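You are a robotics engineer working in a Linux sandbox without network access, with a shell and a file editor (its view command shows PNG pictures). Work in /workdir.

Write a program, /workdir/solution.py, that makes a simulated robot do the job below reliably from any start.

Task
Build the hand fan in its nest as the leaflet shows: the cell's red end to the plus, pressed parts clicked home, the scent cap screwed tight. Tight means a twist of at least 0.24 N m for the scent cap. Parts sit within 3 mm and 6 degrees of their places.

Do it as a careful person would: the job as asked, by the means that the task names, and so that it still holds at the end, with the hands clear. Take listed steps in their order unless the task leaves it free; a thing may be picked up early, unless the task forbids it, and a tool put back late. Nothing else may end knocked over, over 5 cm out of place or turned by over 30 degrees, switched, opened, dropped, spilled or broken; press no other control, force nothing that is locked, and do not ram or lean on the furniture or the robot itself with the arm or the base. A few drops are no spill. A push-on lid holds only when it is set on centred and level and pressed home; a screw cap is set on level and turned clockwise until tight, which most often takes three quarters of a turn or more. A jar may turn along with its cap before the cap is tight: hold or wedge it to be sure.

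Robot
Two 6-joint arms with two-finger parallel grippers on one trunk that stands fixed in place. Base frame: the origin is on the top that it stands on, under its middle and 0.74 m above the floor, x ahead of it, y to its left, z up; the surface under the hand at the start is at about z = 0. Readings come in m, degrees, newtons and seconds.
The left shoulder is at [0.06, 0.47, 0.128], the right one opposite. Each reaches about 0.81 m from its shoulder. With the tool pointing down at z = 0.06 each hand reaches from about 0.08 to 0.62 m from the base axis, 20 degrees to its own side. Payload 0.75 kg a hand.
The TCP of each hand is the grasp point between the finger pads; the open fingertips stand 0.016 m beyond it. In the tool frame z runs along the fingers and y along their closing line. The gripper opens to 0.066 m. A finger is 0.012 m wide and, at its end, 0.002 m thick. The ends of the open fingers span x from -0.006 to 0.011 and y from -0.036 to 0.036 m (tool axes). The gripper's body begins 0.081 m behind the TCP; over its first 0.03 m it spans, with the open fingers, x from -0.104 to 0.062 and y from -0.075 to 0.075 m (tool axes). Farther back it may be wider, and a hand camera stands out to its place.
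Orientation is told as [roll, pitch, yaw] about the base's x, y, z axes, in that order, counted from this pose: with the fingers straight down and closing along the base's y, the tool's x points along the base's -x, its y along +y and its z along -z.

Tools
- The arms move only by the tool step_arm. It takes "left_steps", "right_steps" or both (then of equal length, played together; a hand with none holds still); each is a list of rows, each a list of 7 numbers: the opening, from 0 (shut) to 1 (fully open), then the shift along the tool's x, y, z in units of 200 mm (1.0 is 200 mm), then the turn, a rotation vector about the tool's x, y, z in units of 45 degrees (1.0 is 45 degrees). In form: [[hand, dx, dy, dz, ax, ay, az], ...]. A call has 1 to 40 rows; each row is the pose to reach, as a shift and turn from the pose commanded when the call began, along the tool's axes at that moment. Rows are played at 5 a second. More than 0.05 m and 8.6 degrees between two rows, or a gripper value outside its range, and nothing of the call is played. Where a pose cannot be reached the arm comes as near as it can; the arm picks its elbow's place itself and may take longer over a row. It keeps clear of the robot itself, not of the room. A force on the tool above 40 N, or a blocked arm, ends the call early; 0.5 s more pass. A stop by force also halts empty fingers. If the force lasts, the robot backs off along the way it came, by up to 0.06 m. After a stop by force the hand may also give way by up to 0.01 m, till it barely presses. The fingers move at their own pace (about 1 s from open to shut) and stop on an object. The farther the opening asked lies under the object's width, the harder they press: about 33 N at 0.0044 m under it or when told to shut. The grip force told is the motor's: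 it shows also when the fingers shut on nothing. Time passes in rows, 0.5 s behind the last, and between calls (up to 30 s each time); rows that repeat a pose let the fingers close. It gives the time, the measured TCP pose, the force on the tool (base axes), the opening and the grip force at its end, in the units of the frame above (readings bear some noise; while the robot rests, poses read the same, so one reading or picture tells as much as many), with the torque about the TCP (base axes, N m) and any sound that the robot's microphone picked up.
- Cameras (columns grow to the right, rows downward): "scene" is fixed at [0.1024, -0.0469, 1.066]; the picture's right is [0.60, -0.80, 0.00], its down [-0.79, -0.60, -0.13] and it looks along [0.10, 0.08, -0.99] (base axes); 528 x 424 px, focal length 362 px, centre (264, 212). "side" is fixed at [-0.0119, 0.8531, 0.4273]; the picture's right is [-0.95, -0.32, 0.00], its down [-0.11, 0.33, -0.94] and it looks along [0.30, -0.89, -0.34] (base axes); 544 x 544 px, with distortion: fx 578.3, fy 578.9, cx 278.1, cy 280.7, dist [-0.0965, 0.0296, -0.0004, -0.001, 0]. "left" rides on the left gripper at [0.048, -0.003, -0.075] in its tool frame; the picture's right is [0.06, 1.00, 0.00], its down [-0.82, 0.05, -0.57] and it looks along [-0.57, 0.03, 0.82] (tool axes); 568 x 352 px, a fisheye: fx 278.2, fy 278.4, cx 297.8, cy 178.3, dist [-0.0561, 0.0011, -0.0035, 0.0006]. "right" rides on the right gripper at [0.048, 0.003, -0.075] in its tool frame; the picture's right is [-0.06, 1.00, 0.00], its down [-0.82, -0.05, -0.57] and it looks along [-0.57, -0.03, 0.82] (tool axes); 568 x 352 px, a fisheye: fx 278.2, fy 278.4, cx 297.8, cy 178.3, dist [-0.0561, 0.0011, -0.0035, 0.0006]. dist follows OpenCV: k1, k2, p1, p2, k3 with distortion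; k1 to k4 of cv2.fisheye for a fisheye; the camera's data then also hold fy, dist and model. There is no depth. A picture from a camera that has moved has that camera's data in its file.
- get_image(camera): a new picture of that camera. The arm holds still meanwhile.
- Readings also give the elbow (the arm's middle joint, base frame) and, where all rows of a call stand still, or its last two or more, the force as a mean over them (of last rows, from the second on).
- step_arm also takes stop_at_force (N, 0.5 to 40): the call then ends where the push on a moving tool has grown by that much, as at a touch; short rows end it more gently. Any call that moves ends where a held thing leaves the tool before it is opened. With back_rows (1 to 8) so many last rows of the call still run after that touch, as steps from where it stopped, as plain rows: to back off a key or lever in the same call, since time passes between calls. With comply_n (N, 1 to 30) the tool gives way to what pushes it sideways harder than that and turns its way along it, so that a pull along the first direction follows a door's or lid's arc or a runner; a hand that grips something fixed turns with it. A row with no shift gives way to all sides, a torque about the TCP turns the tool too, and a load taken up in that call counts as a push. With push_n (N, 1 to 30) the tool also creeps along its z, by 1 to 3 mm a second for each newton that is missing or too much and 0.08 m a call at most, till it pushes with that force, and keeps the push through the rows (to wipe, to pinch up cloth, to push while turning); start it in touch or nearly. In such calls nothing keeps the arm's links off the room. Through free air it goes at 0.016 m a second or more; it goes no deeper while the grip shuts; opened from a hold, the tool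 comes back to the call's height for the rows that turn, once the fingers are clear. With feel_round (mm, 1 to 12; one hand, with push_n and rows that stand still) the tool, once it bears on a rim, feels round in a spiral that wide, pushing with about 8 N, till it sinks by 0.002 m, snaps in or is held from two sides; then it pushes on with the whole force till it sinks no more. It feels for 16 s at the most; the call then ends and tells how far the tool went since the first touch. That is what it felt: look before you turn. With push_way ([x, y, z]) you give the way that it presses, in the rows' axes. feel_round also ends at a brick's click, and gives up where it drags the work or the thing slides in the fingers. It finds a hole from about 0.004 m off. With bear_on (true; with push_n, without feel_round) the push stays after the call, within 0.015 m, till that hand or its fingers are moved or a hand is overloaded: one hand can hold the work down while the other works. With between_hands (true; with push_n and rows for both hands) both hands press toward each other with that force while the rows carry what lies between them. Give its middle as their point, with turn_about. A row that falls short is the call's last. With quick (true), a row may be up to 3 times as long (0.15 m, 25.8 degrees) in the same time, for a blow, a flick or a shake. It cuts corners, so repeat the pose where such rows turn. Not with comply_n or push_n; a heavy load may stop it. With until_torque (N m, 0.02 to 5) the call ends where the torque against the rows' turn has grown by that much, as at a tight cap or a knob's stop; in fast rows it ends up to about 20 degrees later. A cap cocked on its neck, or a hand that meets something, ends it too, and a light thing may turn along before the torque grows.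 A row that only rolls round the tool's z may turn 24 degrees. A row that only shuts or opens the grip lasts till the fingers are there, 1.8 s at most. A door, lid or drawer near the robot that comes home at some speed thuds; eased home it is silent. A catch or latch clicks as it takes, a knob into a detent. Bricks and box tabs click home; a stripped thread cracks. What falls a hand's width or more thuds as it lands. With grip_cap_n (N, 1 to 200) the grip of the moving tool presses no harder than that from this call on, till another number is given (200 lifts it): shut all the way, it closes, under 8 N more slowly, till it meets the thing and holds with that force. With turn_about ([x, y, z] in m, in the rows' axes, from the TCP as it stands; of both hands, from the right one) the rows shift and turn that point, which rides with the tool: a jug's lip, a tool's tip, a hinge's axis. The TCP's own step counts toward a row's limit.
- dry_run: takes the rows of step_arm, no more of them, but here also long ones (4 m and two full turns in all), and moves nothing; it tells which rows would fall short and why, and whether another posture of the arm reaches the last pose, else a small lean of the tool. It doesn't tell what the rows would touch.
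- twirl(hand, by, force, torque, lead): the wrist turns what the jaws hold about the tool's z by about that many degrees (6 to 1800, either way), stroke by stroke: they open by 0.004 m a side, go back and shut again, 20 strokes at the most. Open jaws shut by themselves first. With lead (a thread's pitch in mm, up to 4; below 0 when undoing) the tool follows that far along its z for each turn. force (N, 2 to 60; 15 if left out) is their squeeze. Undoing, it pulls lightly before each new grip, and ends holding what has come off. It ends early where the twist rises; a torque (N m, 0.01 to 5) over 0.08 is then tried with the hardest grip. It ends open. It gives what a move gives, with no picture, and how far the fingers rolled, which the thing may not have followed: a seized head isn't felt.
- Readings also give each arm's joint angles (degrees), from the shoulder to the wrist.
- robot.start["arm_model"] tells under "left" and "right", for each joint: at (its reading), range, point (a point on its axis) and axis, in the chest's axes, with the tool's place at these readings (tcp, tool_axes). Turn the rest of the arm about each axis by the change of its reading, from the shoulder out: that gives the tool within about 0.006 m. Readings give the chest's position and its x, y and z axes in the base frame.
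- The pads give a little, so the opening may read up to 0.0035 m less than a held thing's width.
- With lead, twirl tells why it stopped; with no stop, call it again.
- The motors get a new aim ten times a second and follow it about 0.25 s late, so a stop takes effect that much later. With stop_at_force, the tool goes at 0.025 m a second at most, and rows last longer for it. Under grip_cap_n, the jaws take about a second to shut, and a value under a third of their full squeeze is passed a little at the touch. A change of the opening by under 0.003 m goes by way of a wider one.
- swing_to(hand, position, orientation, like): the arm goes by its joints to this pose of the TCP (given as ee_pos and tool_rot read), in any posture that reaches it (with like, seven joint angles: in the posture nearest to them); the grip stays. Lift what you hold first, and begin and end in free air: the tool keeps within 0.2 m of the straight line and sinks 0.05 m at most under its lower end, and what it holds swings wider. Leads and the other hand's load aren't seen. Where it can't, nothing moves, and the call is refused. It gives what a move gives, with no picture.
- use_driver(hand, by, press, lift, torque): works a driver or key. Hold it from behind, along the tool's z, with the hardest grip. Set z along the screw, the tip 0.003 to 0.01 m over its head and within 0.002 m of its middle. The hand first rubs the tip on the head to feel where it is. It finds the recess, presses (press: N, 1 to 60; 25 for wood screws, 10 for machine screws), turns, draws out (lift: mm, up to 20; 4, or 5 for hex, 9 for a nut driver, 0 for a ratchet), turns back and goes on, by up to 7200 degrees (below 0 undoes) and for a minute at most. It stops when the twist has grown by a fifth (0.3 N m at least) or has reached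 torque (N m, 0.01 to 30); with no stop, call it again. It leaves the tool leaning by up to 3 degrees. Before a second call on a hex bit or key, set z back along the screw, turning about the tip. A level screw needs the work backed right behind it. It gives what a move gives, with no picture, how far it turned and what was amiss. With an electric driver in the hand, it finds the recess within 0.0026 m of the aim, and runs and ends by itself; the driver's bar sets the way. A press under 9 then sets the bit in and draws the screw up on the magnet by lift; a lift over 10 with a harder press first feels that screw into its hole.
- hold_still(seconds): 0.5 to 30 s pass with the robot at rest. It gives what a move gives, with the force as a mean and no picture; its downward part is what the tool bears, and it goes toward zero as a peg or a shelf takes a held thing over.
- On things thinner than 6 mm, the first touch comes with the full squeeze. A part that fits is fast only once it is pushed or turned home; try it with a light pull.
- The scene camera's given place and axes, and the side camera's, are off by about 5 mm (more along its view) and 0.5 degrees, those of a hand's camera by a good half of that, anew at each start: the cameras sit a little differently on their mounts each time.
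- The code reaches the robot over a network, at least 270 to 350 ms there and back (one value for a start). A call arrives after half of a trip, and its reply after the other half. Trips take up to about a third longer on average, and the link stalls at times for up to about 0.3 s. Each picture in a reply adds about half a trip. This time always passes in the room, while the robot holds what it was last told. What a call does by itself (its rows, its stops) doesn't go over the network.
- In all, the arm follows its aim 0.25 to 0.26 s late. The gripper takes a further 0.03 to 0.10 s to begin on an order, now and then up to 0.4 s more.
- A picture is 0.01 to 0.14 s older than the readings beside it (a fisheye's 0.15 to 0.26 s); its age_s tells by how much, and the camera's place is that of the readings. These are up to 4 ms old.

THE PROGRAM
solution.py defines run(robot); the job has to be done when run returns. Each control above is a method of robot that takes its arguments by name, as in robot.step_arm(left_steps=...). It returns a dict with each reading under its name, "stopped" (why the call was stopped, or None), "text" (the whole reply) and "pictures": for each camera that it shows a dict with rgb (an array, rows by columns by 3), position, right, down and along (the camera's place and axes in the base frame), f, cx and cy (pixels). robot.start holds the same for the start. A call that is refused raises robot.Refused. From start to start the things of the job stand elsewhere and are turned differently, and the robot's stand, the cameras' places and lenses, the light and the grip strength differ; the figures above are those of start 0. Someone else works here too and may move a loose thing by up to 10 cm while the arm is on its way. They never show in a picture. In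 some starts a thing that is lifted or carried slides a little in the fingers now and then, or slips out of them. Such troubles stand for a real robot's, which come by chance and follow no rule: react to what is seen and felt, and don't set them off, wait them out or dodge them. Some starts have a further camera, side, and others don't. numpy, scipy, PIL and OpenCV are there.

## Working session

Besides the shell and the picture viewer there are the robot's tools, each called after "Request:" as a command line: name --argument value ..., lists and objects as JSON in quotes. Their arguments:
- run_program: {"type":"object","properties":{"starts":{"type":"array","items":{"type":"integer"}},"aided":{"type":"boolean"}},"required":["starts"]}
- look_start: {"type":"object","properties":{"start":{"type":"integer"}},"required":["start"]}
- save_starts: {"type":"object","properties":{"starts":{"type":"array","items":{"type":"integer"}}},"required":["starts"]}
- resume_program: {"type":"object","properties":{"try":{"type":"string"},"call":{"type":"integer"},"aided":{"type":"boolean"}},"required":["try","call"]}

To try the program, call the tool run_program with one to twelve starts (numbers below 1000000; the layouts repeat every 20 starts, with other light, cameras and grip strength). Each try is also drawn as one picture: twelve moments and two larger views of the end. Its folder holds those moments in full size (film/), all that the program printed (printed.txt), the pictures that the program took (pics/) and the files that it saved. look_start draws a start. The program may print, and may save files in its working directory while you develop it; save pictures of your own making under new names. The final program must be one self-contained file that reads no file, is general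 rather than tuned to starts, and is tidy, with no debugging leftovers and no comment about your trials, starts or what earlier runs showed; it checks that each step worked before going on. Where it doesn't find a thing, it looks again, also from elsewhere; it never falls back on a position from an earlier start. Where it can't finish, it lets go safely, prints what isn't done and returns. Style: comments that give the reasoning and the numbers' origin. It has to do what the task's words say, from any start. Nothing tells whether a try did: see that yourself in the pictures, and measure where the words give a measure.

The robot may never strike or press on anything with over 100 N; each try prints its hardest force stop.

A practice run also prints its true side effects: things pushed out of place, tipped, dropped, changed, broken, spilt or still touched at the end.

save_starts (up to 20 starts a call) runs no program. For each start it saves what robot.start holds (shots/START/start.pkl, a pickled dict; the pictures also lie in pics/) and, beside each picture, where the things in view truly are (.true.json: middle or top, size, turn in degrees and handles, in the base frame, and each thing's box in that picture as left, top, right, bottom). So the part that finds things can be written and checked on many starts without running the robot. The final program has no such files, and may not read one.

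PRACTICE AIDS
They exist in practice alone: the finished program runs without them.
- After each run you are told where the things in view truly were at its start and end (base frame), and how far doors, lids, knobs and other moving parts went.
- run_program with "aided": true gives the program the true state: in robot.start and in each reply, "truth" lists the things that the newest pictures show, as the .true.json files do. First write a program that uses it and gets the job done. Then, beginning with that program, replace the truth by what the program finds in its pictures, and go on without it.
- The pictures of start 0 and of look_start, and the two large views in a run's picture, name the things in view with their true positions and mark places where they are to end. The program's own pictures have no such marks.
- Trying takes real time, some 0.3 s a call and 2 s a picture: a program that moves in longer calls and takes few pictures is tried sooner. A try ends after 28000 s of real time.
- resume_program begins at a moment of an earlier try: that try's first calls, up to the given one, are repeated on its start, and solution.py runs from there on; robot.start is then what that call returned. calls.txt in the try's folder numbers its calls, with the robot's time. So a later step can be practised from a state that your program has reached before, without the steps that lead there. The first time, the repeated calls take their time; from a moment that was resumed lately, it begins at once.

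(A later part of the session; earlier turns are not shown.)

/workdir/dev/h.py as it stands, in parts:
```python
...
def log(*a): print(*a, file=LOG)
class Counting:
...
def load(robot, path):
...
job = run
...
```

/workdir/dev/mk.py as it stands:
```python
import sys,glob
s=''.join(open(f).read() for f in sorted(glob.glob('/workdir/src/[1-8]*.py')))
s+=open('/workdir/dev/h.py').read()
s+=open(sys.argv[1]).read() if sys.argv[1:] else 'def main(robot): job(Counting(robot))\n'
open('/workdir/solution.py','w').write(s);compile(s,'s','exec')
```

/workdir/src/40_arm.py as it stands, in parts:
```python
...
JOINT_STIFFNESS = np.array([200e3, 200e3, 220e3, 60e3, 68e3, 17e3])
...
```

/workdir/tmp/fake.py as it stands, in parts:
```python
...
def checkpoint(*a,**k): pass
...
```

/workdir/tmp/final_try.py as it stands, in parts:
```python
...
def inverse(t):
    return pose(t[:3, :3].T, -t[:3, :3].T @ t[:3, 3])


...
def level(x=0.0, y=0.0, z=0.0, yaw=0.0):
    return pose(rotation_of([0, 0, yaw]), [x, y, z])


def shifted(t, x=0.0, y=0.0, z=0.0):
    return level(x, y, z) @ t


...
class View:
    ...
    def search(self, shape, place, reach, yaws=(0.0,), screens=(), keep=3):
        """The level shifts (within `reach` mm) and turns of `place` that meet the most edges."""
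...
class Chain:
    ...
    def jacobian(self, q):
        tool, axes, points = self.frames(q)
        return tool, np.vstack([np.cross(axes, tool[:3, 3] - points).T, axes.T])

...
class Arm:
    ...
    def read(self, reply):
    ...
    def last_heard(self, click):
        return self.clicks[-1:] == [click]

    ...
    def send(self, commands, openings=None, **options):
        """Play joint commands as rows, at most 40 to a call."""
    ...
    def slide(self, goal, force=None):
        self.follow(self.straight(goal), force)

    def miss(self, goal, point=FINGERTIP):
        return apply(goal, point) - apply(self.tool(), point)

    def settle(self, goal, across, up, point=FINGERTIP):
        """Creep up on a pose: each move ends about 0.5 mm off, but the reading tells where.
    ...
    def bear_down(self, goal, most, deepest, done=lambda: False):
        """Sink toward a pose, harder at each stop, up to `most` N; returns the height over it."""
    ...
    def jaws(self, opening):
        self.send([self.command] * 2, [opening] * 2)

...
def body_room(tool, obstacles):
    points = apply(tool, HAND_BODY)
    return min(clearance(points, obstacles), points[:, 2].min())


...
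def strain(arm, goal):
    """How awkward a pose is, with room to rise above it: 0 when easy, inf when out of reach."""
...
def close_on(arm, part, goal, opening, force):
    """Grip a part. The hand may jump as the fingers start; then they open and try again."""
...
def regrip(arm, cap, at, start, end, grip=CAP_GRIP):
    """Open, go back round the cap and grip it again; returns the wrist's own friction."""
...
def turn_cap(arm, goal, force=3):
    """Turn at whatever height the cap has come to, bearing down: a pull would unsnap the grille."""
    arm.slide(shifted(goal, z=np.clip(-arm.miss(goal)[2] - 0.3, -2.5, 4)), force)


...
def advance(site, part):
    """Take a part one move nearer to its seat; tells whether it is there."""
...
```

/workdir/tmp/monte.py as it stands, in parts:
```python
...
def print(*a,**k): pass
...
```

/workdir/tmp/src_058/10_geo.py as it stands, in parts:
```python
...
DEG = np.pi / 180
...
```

```bash
cd /workdir; for d in runs/066_start1{57,61,66} runs/064_* runs/058_* runs/054_*; do if grep -q "heard.*pop" $d/notes.txt 2>/dev/null; then echo "== $d $(grep '## scent cap' $d/notes.txt | tail -1 | cut -c1-70)"; grep -B4 -A2 "heard.*pop" $d/notes.txt | cut -c1-110; fi; done
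```

```text
== runs/066_start157 ## scent cap right True lean 10 [403.4  -58.79  67.1 ]
    press 2 [-0.21 -0.89  0.57] [-5.9 -6.7  4.6] []
    press 2 [ 0.02 -0.56  0.48] [1.4 0.1 7.8] []
   [203] step_arm None ['heard: snap']
    press 4 [ 0.13 -0.44  0.48] [-3.2 -4.4  8.2] ['snap']
   [204] step_arm None ['heard: pop']
   [205] step_arm None ['heard: snap']
== checkpoint done1 call 206
== runs/066_start161 ## scent cap left True lean 10 [401.95  42.73  67.1 ]
  miss [-0.97 -0.44 -0.74] width 28.8 28.0
    turn 20 45 0.13 0.06 [ 0.99 -0.11  0.86] 28.8 []
    turn 21 30 0.09 0.06 [ 1.06 -0.48  0.79] 28.8 []
    turn 22 15 0.11 0.06 [ 1.16 -0.42  0.75] 28.9 []
   [798] step_arm None ['heard: pop']
    turn 23 0 0.09 0.06 [ 0.39 -0.3   1.09] 28.8 ['pop']
    turn 24 -15 0.05 0.06 [-0.05 -0.82  1.65] 28.8 ['pop']
== runs/066_start166 ## scent cap left True lean 10 [396.59  97.07  67.1 ]
    turn 5 30 0.10 0.09 [-0.15 -0.7  -0.53] 28.7 []
    turn 6 15 0.16 0.09 [-0.27 -0.68 -0.66] 28.7 []
    turn 7 0 0.12 0.09 [-0.38 -0.69 -0.6 ] 28.7 []
    turn 8 -15 0.14 0.09 [-0.14 -0.88 -0.49] 28.7 []
   [638] step_arm None ['heard: pop']
    turn 9 -30 0.06 0.09 [-0.34 -0.75 -0.07] 28.7 ['pop']
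    turn 10 -45 0.10 0.09 [-0.46 -0.53  0.36] 28.7 ['pop']
== runs/064_start146 ## scent cap left True lean 10 [395.48  97.99  67.1 ]
    turn 28 45 0.14 0.13 [ 0.2   0.13 -0.43] 28.7 []
    turn 29 30 0.08 0.13 [-0.01  0.04 -0.23] 28.6 []
    turn 30 15 0.14 0.13 [-0.31  0.59 -0.2 ] 28.9 []
    turn 31 0 0.08 0.13 [-0.32  0.62 -0.39] 28.7 []
   [1015] step_arm None ['heard: pop']
    turn 32 -15 0.16 0.13 [-0.06  0.22 -0.17] 28.7 ['pop']
    turn 33 -30 0.12 0.13 [-0.01  0.11 -0.07] 28.7 ['pop']
== runs/064_start153 ## scent cap left True lean 20 [452.35  39.94  67.1 ]
  miss [-0.34  0.39  0.9 ] width 28.7 25.2
    turn 4 30 0.12 0.08 [ 0.15 -0.06 -0.77] 28.7 []
    turn 5 15 0.11 0.08 [-0.11  0.32 -0.86] 28.7 []
    turn 6 0 0.18 0.08 [-0.14  0.38 -0.73] 28.7 []
   [846] step_arm None ['heard: pop']
    turn 7 -15 0.12 0.08 [ 0.22 -0.16 -0.51] 28.7 ['pop']
    turn 8 -30 0.16 0.08 [ 0.22 -0.29 -0.34] 28.7 ['pop']
== runs/058_start136 ## scent cap right True lean 10 [ 454.02 -112.05   67.1 ]
    turn 43 -60 0.14 0.11 [ 1.3  -0.92 -0.13] 29.1 []
  miss [-0.4  -0.61 -1.07] width 28.9 25.9
    turn 44 45 0.07 0.10 [ 0.76 -0.02  0.76] 28.9 []
    turn 45 30 0.07 0.10 [1.11 0.39 0.76] 28.9 []
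   [810] step_arm None ['heard: pop']
    turn 46 15 0.14 0.10 [ 0.75 -0.36  0.7 ] 28.9 ['pop']
    turn 47 0 0.12 0.10 [ 0.94 -0.51  0.62] 28.9 ['pop']
== runs/054_start101 ## scent cap left True lean 10 [401.48  43.7   67.1 ]
    turn 315 30 0.07 0.04 [ 0.15 -0.49  0.45] 28.9 []
    turn 330 15 0.09 0.04 [ 0.22 -0.31  0.3 ] 28.9 []
    turn 345 0 0.10 0.04 [ 0.16 -0.15  0.18] 28.9 []
    turn 360 -15 0.13 0.04 [-0.01  0.4   0.06] 28.9 []
   [745] step_arm None ['heard: pop']
    turn 375 -30 0.12 0.04 [0.02 0.14 0.3 ] 28.9 ['pop']
    turn 390 -45 0.16 0.04 [ 0.34 -0.14  0.16] 28.9 ['pop']
== runs/054_start107 ## scent cap left True lean 10 [404.26  41.47  67.1 ]
    turn 210 15 0.09 0.09 [-0.13 -0.17  0.79] 28.6 []
    turn 225 0 0.12 0.09 [ 0.31 -0.6   1.  ] 28.6 []
    turn 240 -15 0.13 0.09 [ 0.34 -0.2   0.8 ] 28.6 []
    turn 255 -30 0.16 0.09 [ 0.6  -0.2   0.75] 28.6 []
   [768] step_arm None ['heard: pop']
    turn 270 -45 0.12 0.09 [ 0.72 -0.41  1.02] 28.6 ['pop']
    turn 285 -60 0.14 0.09 [ 0.44 -1.02  1.15] 28.6 ['pop']
== runs/054_start108 ## scent cap right True lean 10 [399.46 -59.8   67.1 ]
    F 0 [-0.02 -0.68  2.26] [-5.9 -8.9 -0.8] []
    press 2 [ 0.31 -0.23  1.27] [2.  6.6 7.5] []
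   [695] step_arm None ['heard: snap']
    press 2 [ 0.32 -0.3   1.27] [3.1 5.5 8.6] ['snap']
   [696] step_arm None ['heard: pop']
   [704] step_arm None ['heard: snap']
  push [-0.08  0.    2.15] [-2.9 -3.4  4.6] ['snap', 'pop', 'snap']
== runs/054_start111 ## scent cap right True lean 0 [299.09 -63.27  67.1 ]
    turn 45 -60 0.16 inf [-0.6  -0.24  1.62] 28.9 []
  miss [0.49 1.26 0.79] width 28.1 24.4
    turn 60 45 0.15 0.11 [-0.07 -0.5  -1.25] 28.1 []
    turn 75 30 0.16 0.11 [-0.02 -0.73 -1.24] 28.1 []
   [641] step_arm None ['heard: pop']
    turn 90 15 0.13 0.11 [ 0.07 -0.69 -1.34] 28.1 ['pop']
    turn 105 0 0.11 0.11 [-0.15 -0.48 -1.13] 28.1 ['pop']
```

```bash
cd /workdir; grep checkpoint runs/066_start166/notes.txt | tail -3; grep -n -A8 '"scent cap"\|"back grille"' src/27_catalogue.py | cut -c1-130; grep -n -A22 "def grasp" src/25_parts.py; grep -n -A14 "def grille_shape\|def cap_shape" src/*.py | cut -c1-130
cat > dev/exp_pop.py <<'E'
def main(robot):
    site,_=load(robot,'/workdir/runs/066_start166/state_done9.pkl'); SITE[:]=[site]
    cap=site.parts[-1]
    global run_down
    def run_down(site, arm, goal, held):
        def at(angle): return shifted(goal @ held, z=1.5) @ level(yaw=angle * DEG) @ inverse(held)
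        def show(tag,a): log(tag,a,-arm.miss(at(a)),arm.force,arm.torque,arm.clicks[-1:])
        for a in range(-15,-61,-15): turn_cap(arm,at(a)); show('t',a)
        for n in range(2):
            regrip(arm,cap,at,-60,60)
            for a in range(45,-61,-15): turn_cap(arm,at(a)); show('t',a)
        arm.jaws(cap.width+11)
        checkpoint(site,'mid',goal=goal,held=held,side=arm.side)
        for a in list(range(-45,61,15))+list(range(45,-61,-15)): arm.slide(at(a)); show('free',a)
        regrip(arm,cap,at,-60,0); show('gripped',0)
        def ramp(tag,w):
            c0=arm.command.copy(); J=arm.chain.jacobian(arm.q)[1]
            for f in range(2,25,2):
                arm.send([c0+J.T@(np.array(w)*f)/JOINT_STIFFNESS]); show('%s %d'%(tag,f),0)
                if arm.last_heard('pop') or np.linalg.norm(arm.miss(at(0)))>4: break
            arm.send([c0]); regrip(arm,cap,at,0,0); show('gripped',0)
        ramp('x',(1,0,0,0,0,0)); ramp('-y',(0,-1,0,0,0,0)); ramp('up',(0,0,1,0,0,0))
        raise SystemError
    advance(site,cap)
E
python3 dev/mk.py dev/exp_pop.py
```

```text
== checkpoint done9 call 559
== checkpoint done10 call 827
== checkpoint done11 call 929
93:        Part("back grille", grille_shape(), LILAC + (0.15,), (0, 28), 6, (0, 18), 30, 24.6),
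94-        Part("scent pad", disc_shape(8.5, 0.75, 9.25), YELLOW + (0.7,), (0, 52.5), 5, (0, 5.5), 17),
95:        Part("scent cap", cap_shape(), GREY + (0.7,), (0, 52.6), 9, (0, 5), 30),
96-    ]
src/25_parts.py:102:def grille_shape():
src/25_parts.py-103-    s = Shape().ring(35.1, 16.1, BRIM).ring(30.05, 16.1, -1).ring(35.1, 6.1)
src/25_parts.py-104-    s.tube(30.05, 35.1, 6.1, 16.1, outline=True).tube(29, 31.5, 0, 6.1).lattice(30, 12, 16)
src/25_parts.py-105-    s.ring(15.1, 24.6, 1).tube(0, 15.1, 14, 24.6, outline=True)
src/25_parts.py-106-    return s.ring(11.55, 29.15, 1).ring(9.55, 29.15, -1).tube(9.55, 11.55, 24.6, 29.15)
src/25_parts.py-107-
src/25_parts.py-108-
src/25_parts.py-109-def disc_shape(radius, low, high):
src/25_parts.py-110-    """Both rims are rounded off; `low` and `high` are where the straight side ends."""
src/25_parts.py-111-    s = Shape().ring(radius, high, BRIM, step=1.2).ring(radius, low, step=1.5)
src/25_parts.py-112-    return s.tube(0, radius, 0, high, outline=True)
src/25_parts.py-113-
src/25_parts.py-114-
src/25_parts.py:115:def cap_shape():
src/25_parts.py-116-    """Like the motor's, its side is a mirror."""
src/25_parts.py-117-    return Shape().ring(14.95, 12.2, BRIM, step=1.2).tube(0, 14.95, 0, 12.2)
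```

Request:
resume_program --try "066_start166" --call 559

```text
start 166: the program ran to its end; ended at 795 s after 27 calls; force stops 0; side effects: none; picture: runs/068_start166/film.png
truly, at the start (base frame, m): front shell middle [0.255, 0.176, 0.017], turned -87.0 degrees; power key middle [0.268, 0.006, 0.006], turned -6.0 degrees; speed board middle [0.1, 0.146, 0.014], turned -95.0 degrees; scent pad middle [0.38, -0.077, 0.005], turned -125.0 degrees; motor middle [0.434, 0.285, 0.014], turned -21.0 degrees; five-blade impeller middle [0.362, 0.351, 0.008], turned 72.0 degrees; short cell middle [0.342, -0.148, 0.009], turned -23.0 degrees; handle cover middle [0.419, -0.016, 0.01], turned 86.0 degrees; speed wheel middle [0.277, -0.191, 0.006], turned 162.0 degrees; back grille middle [0.199, -0.048, 0.015], turned -95.0 degrees; scent cap middle [0.283, -0.099, 0.007], turned 43.0 degrees; short cell rest middle [0.32, -0.025, 0.004], turned 0.0 degrees; hand fan leaflet middle [0.589, 0.105, 0.133], turned -89.0 degrees; three-blade propeller middle [0.384, -0.319, 0.01], turned -70.0 degrees; speed knob middle [0.28, -0.35, 0.007], turned -90.0 degrees; battery lid middle [0.275, -0.435, 0.009], turned -88.0 degrees
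truly, at the end (base frame, m): front shell middle [0.347, 0.09, 0.027], turned -90.0 degrees; power key middle [0.343, 0.091, 0.028], turned 55.0 degrees; speed board middle [0.343, 0.091, 0.049], turned -90.0 degrees; scent pad middle [0.399, 0.091, 0.068], turned -102.0 degrees; motor middle [0.4, 0.091, 0.03], turned -19.0 degrees; five-blade impeller middle [0.4, 0.091, 0.042], turned 50.0 degrees; short cell middle [0.294, 0.09, 0.037], turned -90.0 degrees; handle cover middle [0.311, 0.09, 0.045], turned -90.0 degrees; speed wheel middle [0.343, 0.091, 0.061], turned 162.0 degrees; back grille middle [0.4, 0.091, 0.053], turned -33.0 degrees; scent cap middle [0.383, -0.006, 0.007], turned 43.0 degrees; short cell rest middle [0.32, -0.025, 0.004], turned 0.0 degrees; hand fan leaflet middle [0.589, 0.105, 0.133], turned -89.0 degrees; three-blade propeller middle [0.384, -0.319, 0.01], turned -70.0 degrees; speed knob middle [0.28, -0.35, 0.007], turned -90.0 degrees; battery lid middle [0.275, -0.435, 0.009], turned -88.0 degrees
```

```bash
cd /workdir; sed -n 1,75p src/27_catalogue.py; grep -A200 "^t -15" runs/068*/notes.txt | cut -c1-110 | head -110
```

```text
def leaflet_shape():
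    """A tent card, from the middle of its front foot; it leans back by 36 degrees."""
    return Shape().add(Shape().box(-2, 160, -212, 212, 0, 328), pose(rotation_of([0, 36 * DEG, 0])))


# Tints as View.tints gives them, read off the parts in pictures under various light.
GREY, LILAC, PINK, YELLOW = (0.66, 0.25), (0.72, 0.48), (1.17, 0.49), (0.72, -0.42)
GREEN, BLUE = (0.0, -0.2), (0.22, 0.66)
REDDER, BRIGHTER, DARKER = (1, 0, 0), (0, 0, 1), (0, 0, -1)


class Part:
    """A part of the fan: how it looks, where it is held, and where it goes."""

    def __init__(self, name, shape, tint, seat, entry, grip, width, face=None,
                 turns=None, mark=None, looks=0, drop=-np.inf, length=None, hemmed_in=False):
        self.name, self.shape, self.tint = name, shape, tint
        self.seat = level(seat[0], 0, seat[1])  # its pose in the shell's frame when it is home
        self.entry = entry                      # how far above the seat it first can touch
        self.grip = np.array([grip[0], 0, grip[1]])  # where the fingertips go
        self.width = self.breadth = width       # between the fingers: now, and as a rule
        self.length = length                    # of a roller, which can also be held by its ends
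        self.face = face                        # the height at which to press a part that clicks
        self.clicks = face is not None
        self.drop = drop                        # from this far above its seat it is let slide in
        self.round = turns is None              # it may be held and seated at any turn
        self.turns = np.radians(range(0, 360, 20) if self.round else turns)  # with one outline
        self.grip_yaws = np.r_[self.turns, self.turns + np.pi / 2] if length else self.turns
        self.hemmed_in = hemmed_in              # its seat lies between a rib and two posts
        self.mark = mark                        # a spot whose tint tells its ends apart
        self.looks = looks if self.round else 1  # turns in a circle that look alike; 0 for any
        self.place = None                       # where it lies, as far as that is known
        self.astray = False                     # it does not lie flat on the bench
        self.missed = None                      # where it was thought to be when a step failed
        self.origin = None                      # where it was last taken up from the bench
        self.inspected = False                  # the last try ended with a look at it in its seat
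        self.fitted = False
        self.botched = []                       # tool poses from which taking it up has failed
        edges = shape.edges_from(np.array([1e3, 0, 0]))[:, :3]
        self.points = edges[::len(edges) // 80 + 1]
        self.top, self.middle = edges[:, 2].max(), np.mean(shape.bounds(), 0)
        self.radius = np.hypot(edges[:, 0], edges[:, 1]).max()
        below = np.linspace((-4, width / 2 + 2.5, 0), (-4, width / 2 + 2.5, grip[1]))
        below = np.vstack([apply(level(grip[0], yaw=yaw), below) for yaw in self.turns])
        self.ledge = below[shape.distance(below) < 0, 2].max(initial=0)  # what is under a finger

    def yaws(self, step):
        """The turns to try when looking for it."""
        return np.radians(np.arange(0, 360 / self.looks, step) if self.looks else [0])

    def laid_flat(self, place):
        """The pose upright on the bench with the same middle and turn."""
        turned = level(yaw=yaw_of(place))
        return shifted(turned, *(apply(place, self.middle) - apply(turned, self.middle))[:2])

    def lying(self, place):
        """The pose in the same attitude on the bench, with its middle over the origin."""
        x, y, _ = apply(place, self.middle)
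        return shifted(place, -x, -y, -apply(place, self.points)[:, 2].min())

    def width_in(self, grasp):
        return self.length if self.length and abs(grasp[0, 1]) > 0.7 else self.breadth

    def grasp(self, yaw, lean):
        """The tool's pose in the part's frame. A leaning fingertip's corner dips by 5 mm sin."""
        rotation, dip = pointing(yaw, lean), 5 * abs(np.sin(lean))
        tip = self.grip + (0, 0, dip)
        if abs(lean) > 25 * DEG:  # raised by so much, the pads would catch only its top edge
            tip = self.grip + 2.5 * rotation[:, 2]
            tip[2] = max(tip[2], min(self.ledge + 2, self.grip[2]) + dip)
        return pose(rotation, tip - rotation @ FINGERTIP)
```

```bash
cd /workdir; sed -i 's/^    advance(site,cap)$/    for _ in range(4): advance(site,cap)/' dev/exp_pop.py; python3 dev/mk.py dev/exp_pop.py
```

```text
(no output)
```

Request:
resume_program --try "066_start166" --call 559

```text
start 166: the program ran to its end; ended at 994 s after 177 calls; force stops 0; side effects: hf cap is still touched; picture: runs/069_start166/film.png
truly, at the start (base frame, m): front shell middle [0.255, 0.176, 0.017], turned -87.0 degrees; power key middle [0.268, 0.006, 0.006], turned -6.0 degrees; speed board middle [0.1, 0.146, 0.014], turned -95.0 degrees; scent pad middle [0.38, -0.077, 0.005], turned -125.0 degrees; motor middle [0.434, 0.285, 0.014], turned -21.0 degrees; five-blade impeller middle [0.362, 0.351, 0.008], turned 72.0 degrees; short cell middle [0.342, -0.148, 0.009], turned -23.0 degrees; handle cover middle [0.419, -0.016, 0.01], turned 86.0 degrees; speed wheel middle [0.277, -0.191, 0.006], turned 162.0 degrees; back grille middle [0.199, -0.048, 0.015], turned -95.0 degrees; scent cap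 middle [0.283, -0.099, 0.007], turned 43.0 degrees; short cell rest middle [0.32, -0.025, 0.004], turned 0.0 degrees; hand fan leaflet middle [0.589, 0.105, 0.133], turned -89.0 degrees; three-blade propeller middle [0.384, -0.319, 0.01], turned -70.0 degrees; speed knob middle [0.28, -0.35, 0.007], turned -90.0 degrees; battery lid middle [0.275, -0.435, 0.009], turned -88.0 degrees
truly, at the end (base frame, m): front shell middle [0.348, 0.09, 0.027], turned -90.0 degrees; scent pad middle [0.4, 0.09, 0.068], turned -101.0 degrees; motor middle [0.4, 0.09, 0.03], turned -20.0 degrees; five-blade impeller middle [0.401, 0.089, 0.042], turned 49.0 degrees; handle cover middle [0.311, 0.09, 0.045], turned -90.0 degrees; speed wheel middle [0.344, 0.09, 0.061], turned 161.0 degrees; back grille middle [0.4, 0.09, 0.053], turned -34.0 degrees; scent cap middle [0.4, 0.09, 0.071], turned 125.0 degrees; short cell rest middle [0.32, -0.025, 0.004], turned 0.0 degrees; hand fan leaflet middle [0.589, 0.105, 0.133], turned -89.0 degrees; battery lid middle [0.275, -0.435, 0.009], turned -88.0 degrees; long cell middle [0.255, -0.545, 0.013], turned -90.0 degrees; speed knob middle [0.28, -0.35, 0.007], turned -90.0 degrees; long cell middle [0.295, -0.545, 0.013], turned -90.0 degrees; long cell rest middle [0.275, -0.545, 0.004], turned -90.0 degrees; back guard middle [0.415, -0.495, 0.022], turned -90.0 degrees
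CRASH t if final else put_down)(site, arm, target)
    ~~~~~~~~~~~~~~~~~~~~~~~~~~~~~~~~~~^^^^^^^^^^^^^^^^^^^
  File "solution.py", line 2076, in seat_part
    run_down(site, arm, goal, held)
    ~~~~~~~~^^^^^^^^^^^^^^^^^^^^^^^
  File "solution.py", line 2449, in run_down
    raise SystemError
SystemError
```

```bash
cd /workdir; grep -A200 "^t -15" runs/069*/notes.txt | cut -c1-110 | head -120
```

```text
t -15 [-0.12  0.53  1.71] [-7.3  7.5  4.3] [ 0.1  -0.11  0.11] []
t -30 [-0.1   0.31  1.7 ] [-6.5  7.4  2.8] [-0.02 -0.12  0.11] []
t -45 [ 0.44 -0.36  1.94] [-7.9  6.9  2.4] [-0.02 -0.14  0.13] []
t -60 [ 0.48 -0.52  1.95] [-7.2  6.9  2.5] [ 0.03 -0.01  0.11] []
  miss [ 1.37 -1.23  2.38] width 28.9 28.6
  miss [0.34 0.91 0.11] width 28.7 28.3
t 45 [-0.37 -0.86 -0.15] [ 6.5 -9.9  1.6] [-0.06  0.08  0.13] []
t 30 [-0.25 -0.26 -0.2 ] [ 7.5 -9.8  1.7] [-0.01  0.06  0.09] []
t 15 [-0.23  0.   -0.22] [ 7.3 -8.9  1.4] [-0.06  0.02  0.08] []
t 0 [-0.47 -0.1  -0.16] [ 6.8 -7.4  1.3] [-0.06  0.12  0.1 ] []
t -15 [-0.36  0.29 -0.3 ] [-6.3  5.5  3.3] [-0.08  0.06  0.11] []
t -30 [-0.3   0.15 -0.33] [-5.7  6.   3.4] [-0.15  0.15  0.1 ] []
t -45 [-0.16  0.05 -0.28] [-7.2  5.5  4. ] [-0.05  0.15  0.16] []
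t -60 [ 0.21 -0.01 -0.44] [-7.1  6.6  4.4] [0.04 0.16 0.11] []
  miss [0.94 0.51 0.12] width 28.7 28.5
t 45 [-0.69 -0.55 -0.16] [ 5.1 -7.6  1.8] [ 0.01 -0.01  0.07] []
t 30 [-0.41 -0.49 -0.09] [ 7.5 -8.7  2. ] [-0.02  0.02  0.11] []
t 15 [-0.45 -0.21 -0.08] [ 5.4 -5.9  1.1] [-0.24 -0.07  0.1 ] []
t 0 [-0.52  0.48 -0.15] [  7.1 -10.    1.2] [-0.02  0.17  0.1 ] []
t -15 [-0.24  0.   -0.31] [-7.5  7.1  4.5] [-0.08  0.03  0.13] []
t -30 [ 0.08 -0.06 -0.14] [-7.6  6.3  4.7] [-0.14  0.07  0.14] []
t -45 [ 0.25 -0.08 -0.2 ] [-6.9  6.6  3.6] [-0.03  0.14  0.11] []
t -60 [ 0.43 -0.25 -0.17] [-6.6  6.6  5.4] [0.07 0.15 0.13] []
== checkpoint mid call 667
free -45 [0.35 0.45 0.9 ] [ 9.5 -7.7 -0.9] [ 0.    0.07 -0.06] []
free -30 [ 0.47 -0.11  0.78] [ 8.7 -6.  -0.9] [ 0.01  0.06 -0.1 ] []
free -15 [-0.36  0.48  0.48] [ 8.9 -8.1 -0.3] [ 0.04  0.06 -0.08] []
free 0 [-0.12 -0.19 -0.75] [-6.7  8.3 -1.3] [-0.06 -0.04 -0.1 ] []
free 15 [ 0.32  0.78 -0.9 ] [-4.   6.4 -0.4] [ 0.04  0.09 -0.11] []
free 30 [-0.03 -0.17 -0.09] [-3.5  5.8  0.4] [ 0.02  0.07 -0.07] []
free 45 [-0.34  0.74 -0.28] [-5.9  8.2  0.2] [-0.01  0.01 -0.1 ] []
free 60 [ 0.19 -0.77 -0.29] [-7.2  9.  -0.7] [-0.03 -0.01 -0.07] []
free 45 [-0.14 -0.5   0.81] [  6.3 -10.3  -0.1] [0.08 0.   0.1 ] []
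free 30 [-0.17 -0.21  0.7 ] [ 6.9 -9.6 -0.7] [0.05 0.01 0.09] []
free 15 [-0.06  0.55 -0.49] [  6.9 -10.   -0.6] [0.08 0.01 0.11] []
free 0 [-0.32 -0.41  0.64] [ 7.7 -9.6 -0.5] [0.09 0.04 0.08] []
free -15 [ 0.39  0.   -0.21] [-7.2  7.5 -1.4] [-0.08  0.01  0.09] []
free -30 [-0.51 -0.24 -0.77] [-5.9  6.1 -0.6] [ 0.01 -0.08  0.07] []
free -45 [-0.06  0.15 -0.48] [-8.3  7.2 -0.9] [-0.01 -0.09  0.1 ] []
free -60 [ 0.24 -0.15 -0.2 ] [-7.9  7.2 -1.2] [-0.02 -0.07  0.08] []
  miss [-0.66  0.07 -0.68] width 28.7 28.2
gripped 0 [ 0.66 -0.07  0.68] [-1.79  2.93  0.15] [-0.05 -0.05 -0.06] []
x 2 0 [ 1.29 -0.51  0.97] [0.8 0.5 0.1] [ 0.07  0.11 -0.09] []
x 4 0 [ 1.55 -0.27  0.99] [-5.2  4.4 -1.4] [-0.14  0.07 -0.11] []
x 6 0 [ 1.73 -0.46  1.1 ] [-4.6  2.4 -1. ] [ 0.07  0.29 -0.03] []
x 8 0 [ 1.92 -0.55  1.3 ] [-10.7   7.7  -3. ] [-0.1   0.08  0.05] []
x 10 0 [ 3.01 -1.44  1.67] [-5.5  3.2 -0.9] [ 0.02  0.34 -0.06] []
x 12 0 [ 3.52 -1.76  1.95] [-8.   3.7 -1.1] [0.01 0.29 0.07] []
  miss [ 0.4  -0.43 -0.64] width 28.7 27.9
gripped 0 [-0.4   0.43  0.64] [-3.01  3.26  0.24] [-0.04 -0.1  -0.12] []
-y 2 0 [-0.33 -0.69  0.98] [-1.   0.8  0.5] [0.23 0.03 0.08] []
-y 4 0 [-0.44 -0.56  1.09] [-6.8  7.5 -0.9] [ 0.   -0.17 -0.05] []
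-y 6 0 [-0.01 -1.01  1.28] [-2.7  5.1 -1. ] [ 0.28  0.13 -0.1 ] []
-y 8 0 [ 0.58 -1.7   1.44] [-4.7  6.9  0.2] [ 0.38 -0.02 -0.02] []
-y 10 0 [ 0.68 -1.89  1.53] [-5.8  9.6  0.6] [ 0.44 -0.1  -0.09] []
-y 12 0 [ 2.14 -3.38  2.34] [-5.   9.   0.5] [ 0.52 -0.09 -0.07] []
  miss [ 0.19  0.42 -0.72] width 28.6 27.9
gripped 0 [-0.19 -0.42  0.72] [-0.05  0.5  -0.19] [-0.09 -0.08 -0.03] []
up 2 0 [ 0.47 -0.72  1.43] [ 1.2 -1.2  0. ] [ 0.12 -0.03  0.  ] []
up 4 0 [ 0.57 -1.07  1.8 ] [ 0.   0.  -2.1] [ 0.12 -0.03 -0.01] []
up 6 0 [ 0.68 -1.19  2.38] [ 0.4 -0.2 -2.8] [-0.01 -0.06  0.01] []
up 8 0 [ 0.72 -1.37  3.79] [-0.6  2.4 -7.2] [0.07 0.06 0.03] []
  miss [-0.61  0.33 -0.31] width 28.6 28.3
gripped 0 [ 0.61 -0.33  0.31] [ 6.   -6.79 -0.2 ] [0.09 0.06 0.01] []
Traceback (most recent call last):
  File "solution.py", line 2401, in run
    try: main(robot)
         ~~~~^^^^^^^
  File "solution.py", line 2450, in main
    for _ in range(4): advance(site,cap)
                       ~~~~~~~^^^^^^^^^^
  File "solution.py", line 2308, in advance
    carry(site, part)
    ~~~~~^^^^^^^^^^^^
  File "solution.py", line 2323, in carry
    (seat_part if final else put_down)(site, arm, target)
    ~~~~~~~~~~~~~~~~~~~~~~~~~~~~~~~~~~^^^^^^^^^^^^^^^^^^^
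  File "solution.py", line 2076, in seat_part
    run_down(site, arm, goal, held)
    ~~~~~~~~^^^^^^^^^^^^^^^^^^^^^^^
  File "solution.py", line 2449, in run_down
    raise SystemError
SystemError

cpu 3.237936658
```

```bash
cd /workdir; cat > tmp/pp.py <<'E'
import glob,re,numpy as np
for f in sorted(glob.glob('runs/05[0345689]*/notes.txt')+glob.glob('runs/06[46]*/notes.txt')):
    L=open(f).read().splitlines()
    if sum('turn ' in l for l in L)<10: continue
    z=[float(re.search(r'\[(.*?)\]',l).group(1).split()[2]) for l in L if ' held sup' in l]
    pops=[i for i,l in enumerate(L) if 'heard' in l and 'pop' in l]
    kinds=[L[i+1].split()[0]+':'+L[i+1].split()[2] if 'turn ' in L[i+1] else 'other' for i in pops]
    cap=[l for l in L if l.startswith('## scent cap')][-1].split()
    s=int(f.split('start')[1].split('/')[0])
    print(f[5:8],s,s%20,cap[3][0],cap[6],'zmin %.1f'%min(z),'n<-1.2: %d'%sum(np.array(z)<-1.2),'slid' if any('slid' in l or 'slipped' in l for l in L) else '',kinds or '')
E
python3 tmp/pp.py; sed -n 76,96p src/27_catalogue.py
```

```text
050 81 1 l 10 zmin -1.2 n<-1.2: 0  
050 82 2 l 10 zmin -0.4 n<-1.2: 0 slid 
050 84 4 r 10 zmin -2.6 n<-1.2: 4  
050 85 5 r 10 zmin -0.5 n<-1.2: 0  
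050 86 6 l 0 zmin -0.7 n<-1.2: 0  
050 87 7 l 10 zmin -0.7 n<-1.2: 0  
050 89 9 r 10 zmin -1.1 n<-1.2: 0  
054 100 0 r 20 zmin -1.2 n<-1.2: 1  
054 101 1 l 10 zmin -0.2 n<-1.2: 0  ['turn:-30']
054 102 2 l 10 zmin -0.5 n<-1.2: 0  
054 103 3 r 10 zmin -5.5 n<-1.2: 2 slid 
054 104 4 r 10 zmin -0.9 n<-1.2: 0  
054 105 5 r 10 zmin -0.3 n<-1.2: 0  
054 106 6 l 10 zmin -1.6 n<-1.2: 1  
054 107 7 l 10 zmin -0.4 n<-1.2: 0  ['turn:-45']
054 108 8 r 10 zmin -1.4 n<-1.2: 1  ['other']
054 109 9 r 10 zmin -6.2 n<-1.2: 3 slid 
054 110 10 l 10 zmin -0.7 n<-1.2: 0  
054 111 11 r 0 zmin -1.5 n<-1.2: 1  ['turn:15']
058 132 12 r 0 zmin -1.5 n<-1.2: 1  
058 134 14 l 10 zmin -1.4 n<-1.2: 2  
058 136 16 r 10 zmin -0.7 n<-1.2: 0  ['turn:15']
058 137 17 r 10 zmin -0.6 n<-1.2: 0  
058 138 18 r 10 zmin -1.2 n<-1.2: 0  
058 139 19 l 10 zmin -1.4 n<-1.2: 1  
058 140 0 r 20 zmin -0.4 n<-1.2: 0  
058 141 1 l 10 zmin -1.3 n<-1.2: 1  
058 142 2 l 10 zmin -1.6 n<-1.2: 1  
058 143 3 r 10 zmin -1.1 n<-1.2: 0  
064 144 4 r 10 zmin -0.9 n<-1.2: 0  
064 145 5 r 10 zmin -0.6 n<-1.2: 0  
064 146 6 l 10 zmin -0.7 n<-1.2: 0  ['turn:-15']
064 147 7 l 10 zmin -2.7 n<-1.2: 1  
064 148 8 r 10 zmin -3.8 n<-1.2: 3  
064 149 9 r 10 zmin -0.6 n<-1.2: 0  
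064 150 10 l 10 zmin -0.8 n<-1.2: 0  
064 152 12 r 0 zmin -3.5 n<-1.2: 2 slid 
064 153 13 l 20 zmin -0.3 n<-1.2: 0  ['turn:-15']
064 154 14 l 20 zmin -1.6 n<-1.2: 1  
064 155 15 r 0 zmin -0.5 n<-1.2: 0  
066 151 11 r 0 zmin -0.7 n<-1.2: 0  
066 156 16 r 10 zmin -0.4 n<-1.2: 0  
066 157 17 r 10 zmin -0.4 n<-1.2: 0  ['other']
066 158 18 r 10 zmin -0.8 n<-1.2: 0  
066 159 19 l 0 zmin -0.9 n<-1.2: 0  
066 160 0 r 20 zmin -0.3 n<-1.2: 0  
066 161 1 l 10 zmin -1.5 n<-1.2: 1  ['turn:0']
066 162 2 l 10 zmin -0.7 n<-1.2: 0  
066 163 3 r 10 zmin -3.0 n<-1.2: 1  
066 164 4 r 10 zmin -0.7 n<-1.2: 0  
066 165 5 r 10 zmin -0.6 n<-1.2: 0  
066 166 6 l 10 zmin -1.2 n<-1.2: 1  ['turn:-30']
def parts_of_the_fan():
    """In the leaflet's order."""
    ends, sides = (0, 180), (0, 90, 180, 270)
    return [
        Part("front shell", shell_shape(), LILAC + (0.05,), (0, 0), 10, (-52, 20), 42, None, ends),
        Part("motor", motor_shape(), (0.7, 0.15, 0.55), (0, 6.4), 7, (0, 10), 24, 15.4),
        Part("five-blade impeller", impeller_shape(), GREY + (0.75,), (0, 24.5), 10, (0, 10), 23.4,
             15.6, looks=5, drop=5),
        Part("power key", key_shape(), GREY + (0.42,), (-56, 12), 7, (0, 8.3), 15, hemmed_in=True),
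        Part("speed board", board_shape(), BLUE + (-0.15,), (-56, 25), 6, (0, 6.2), 12.7, None,
             sides, ((-10.7, -7.5, 4.55), BRIGHTER)),
        Part("short cell", cell_shape(), GREEN + (0.5,), (-106, 19), 10, (0, 7), 18, 17,
             ends, ((20, 0, 18), REDDER), length=50),
        Part("handle cover", cover_shape(), LILAC + (0.6,), (-89, 24.6), 6, (0, 8), 42, 19.6,
             ends, ((33, 0, 19.6), DARKER)),
        Part("speed wheel", disc_shape(9.05, 0.8, 10.5), PINK + (0.2,), (-56, 44.5), 7, (0, 4), 18,
             11.3),
        Part("back grille", grille_shape(), LILAC + (0.15,), (0, 28), 6, (0, 18), 30, 24.6),
        Part("scent pad", disc_shape(8.5, 0.75, 9.25), YELLOW + (0.7,), (0, 52.5), 5, (0, 5.5), 17),
        Part("scent cap", cap_shape(), GREY + (0.7,), (0, 52.6), 9, (0, 5), 30),
    ]
```

```bash
cd /workdir; cat > dev/exp_pop2.py <<'E'
def run_down(site, arm, goal, held):
    cap, obstacles = site.parts[-1], site.obstacles()
    def at(angle): return shifted(goal @ held, z=1.5) @ level(yaw=angle * DEG) @ inverse(held)
    def is_free(angle): return strain(arm, at(angle)) < 6 and body_room(at(angle), obstacles) > 15
    low, high = (15 * way * len(list(itertools.takewhile(is_free, way * np.arange(15, 61, 15)))) for way in (-1, 1))
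    def go(tag,angles,force):
        n=arm.clicks.count('pop'); first=None
        for a in angles:
            turn_cap(arm,at(a),force); log('    t',a,-arm.miss(at(a)),arm.force,arm.torque,'%.1f'%arm.width,arm.clicks[-1:])
            if first is None and arm.clicks.count('pop')>n: first=a
        log('STROKE',tag,first)
    def again(a,grip):
        n=arm.clicks.count('pop')
        arm.jaws(cap.width+11); arm.slide(at(a)); arm.settle(at(a),0.8,0.7); close_on(arm,cap,at(a),cap.width+11,grip)
        if arm.clicks.count('pop')>n: log('REGRIP pop')
        if arm.last_heard('pop'): arm.bear_down(at(a),22,-4)
    go('first',range(-15,low-1,-15),3)
    for n in range(2):
        regrip(arm,cap,at,low,high); go('A cw',range(high-15,low-1,-15),3)
    for n in range(5):
        for tag,force,grip in (('A',3,27),('B',9,27),('C',3,10)):
            again(low,grip); go(tag+' ccw',range(low+15,high+1,15),force)
            again(high,grip); go(tag+' cw',range(high-15,low-1,-15),force)
    arm.jaws(cap.width+11)
    raise SystemExit
def main(robot):
    try: job(Counting(robot))
    except SystemExit: print('experiment over')
E
python3 dev/mk.py dev/exp_pop2.py
```

```text
(no output)
```

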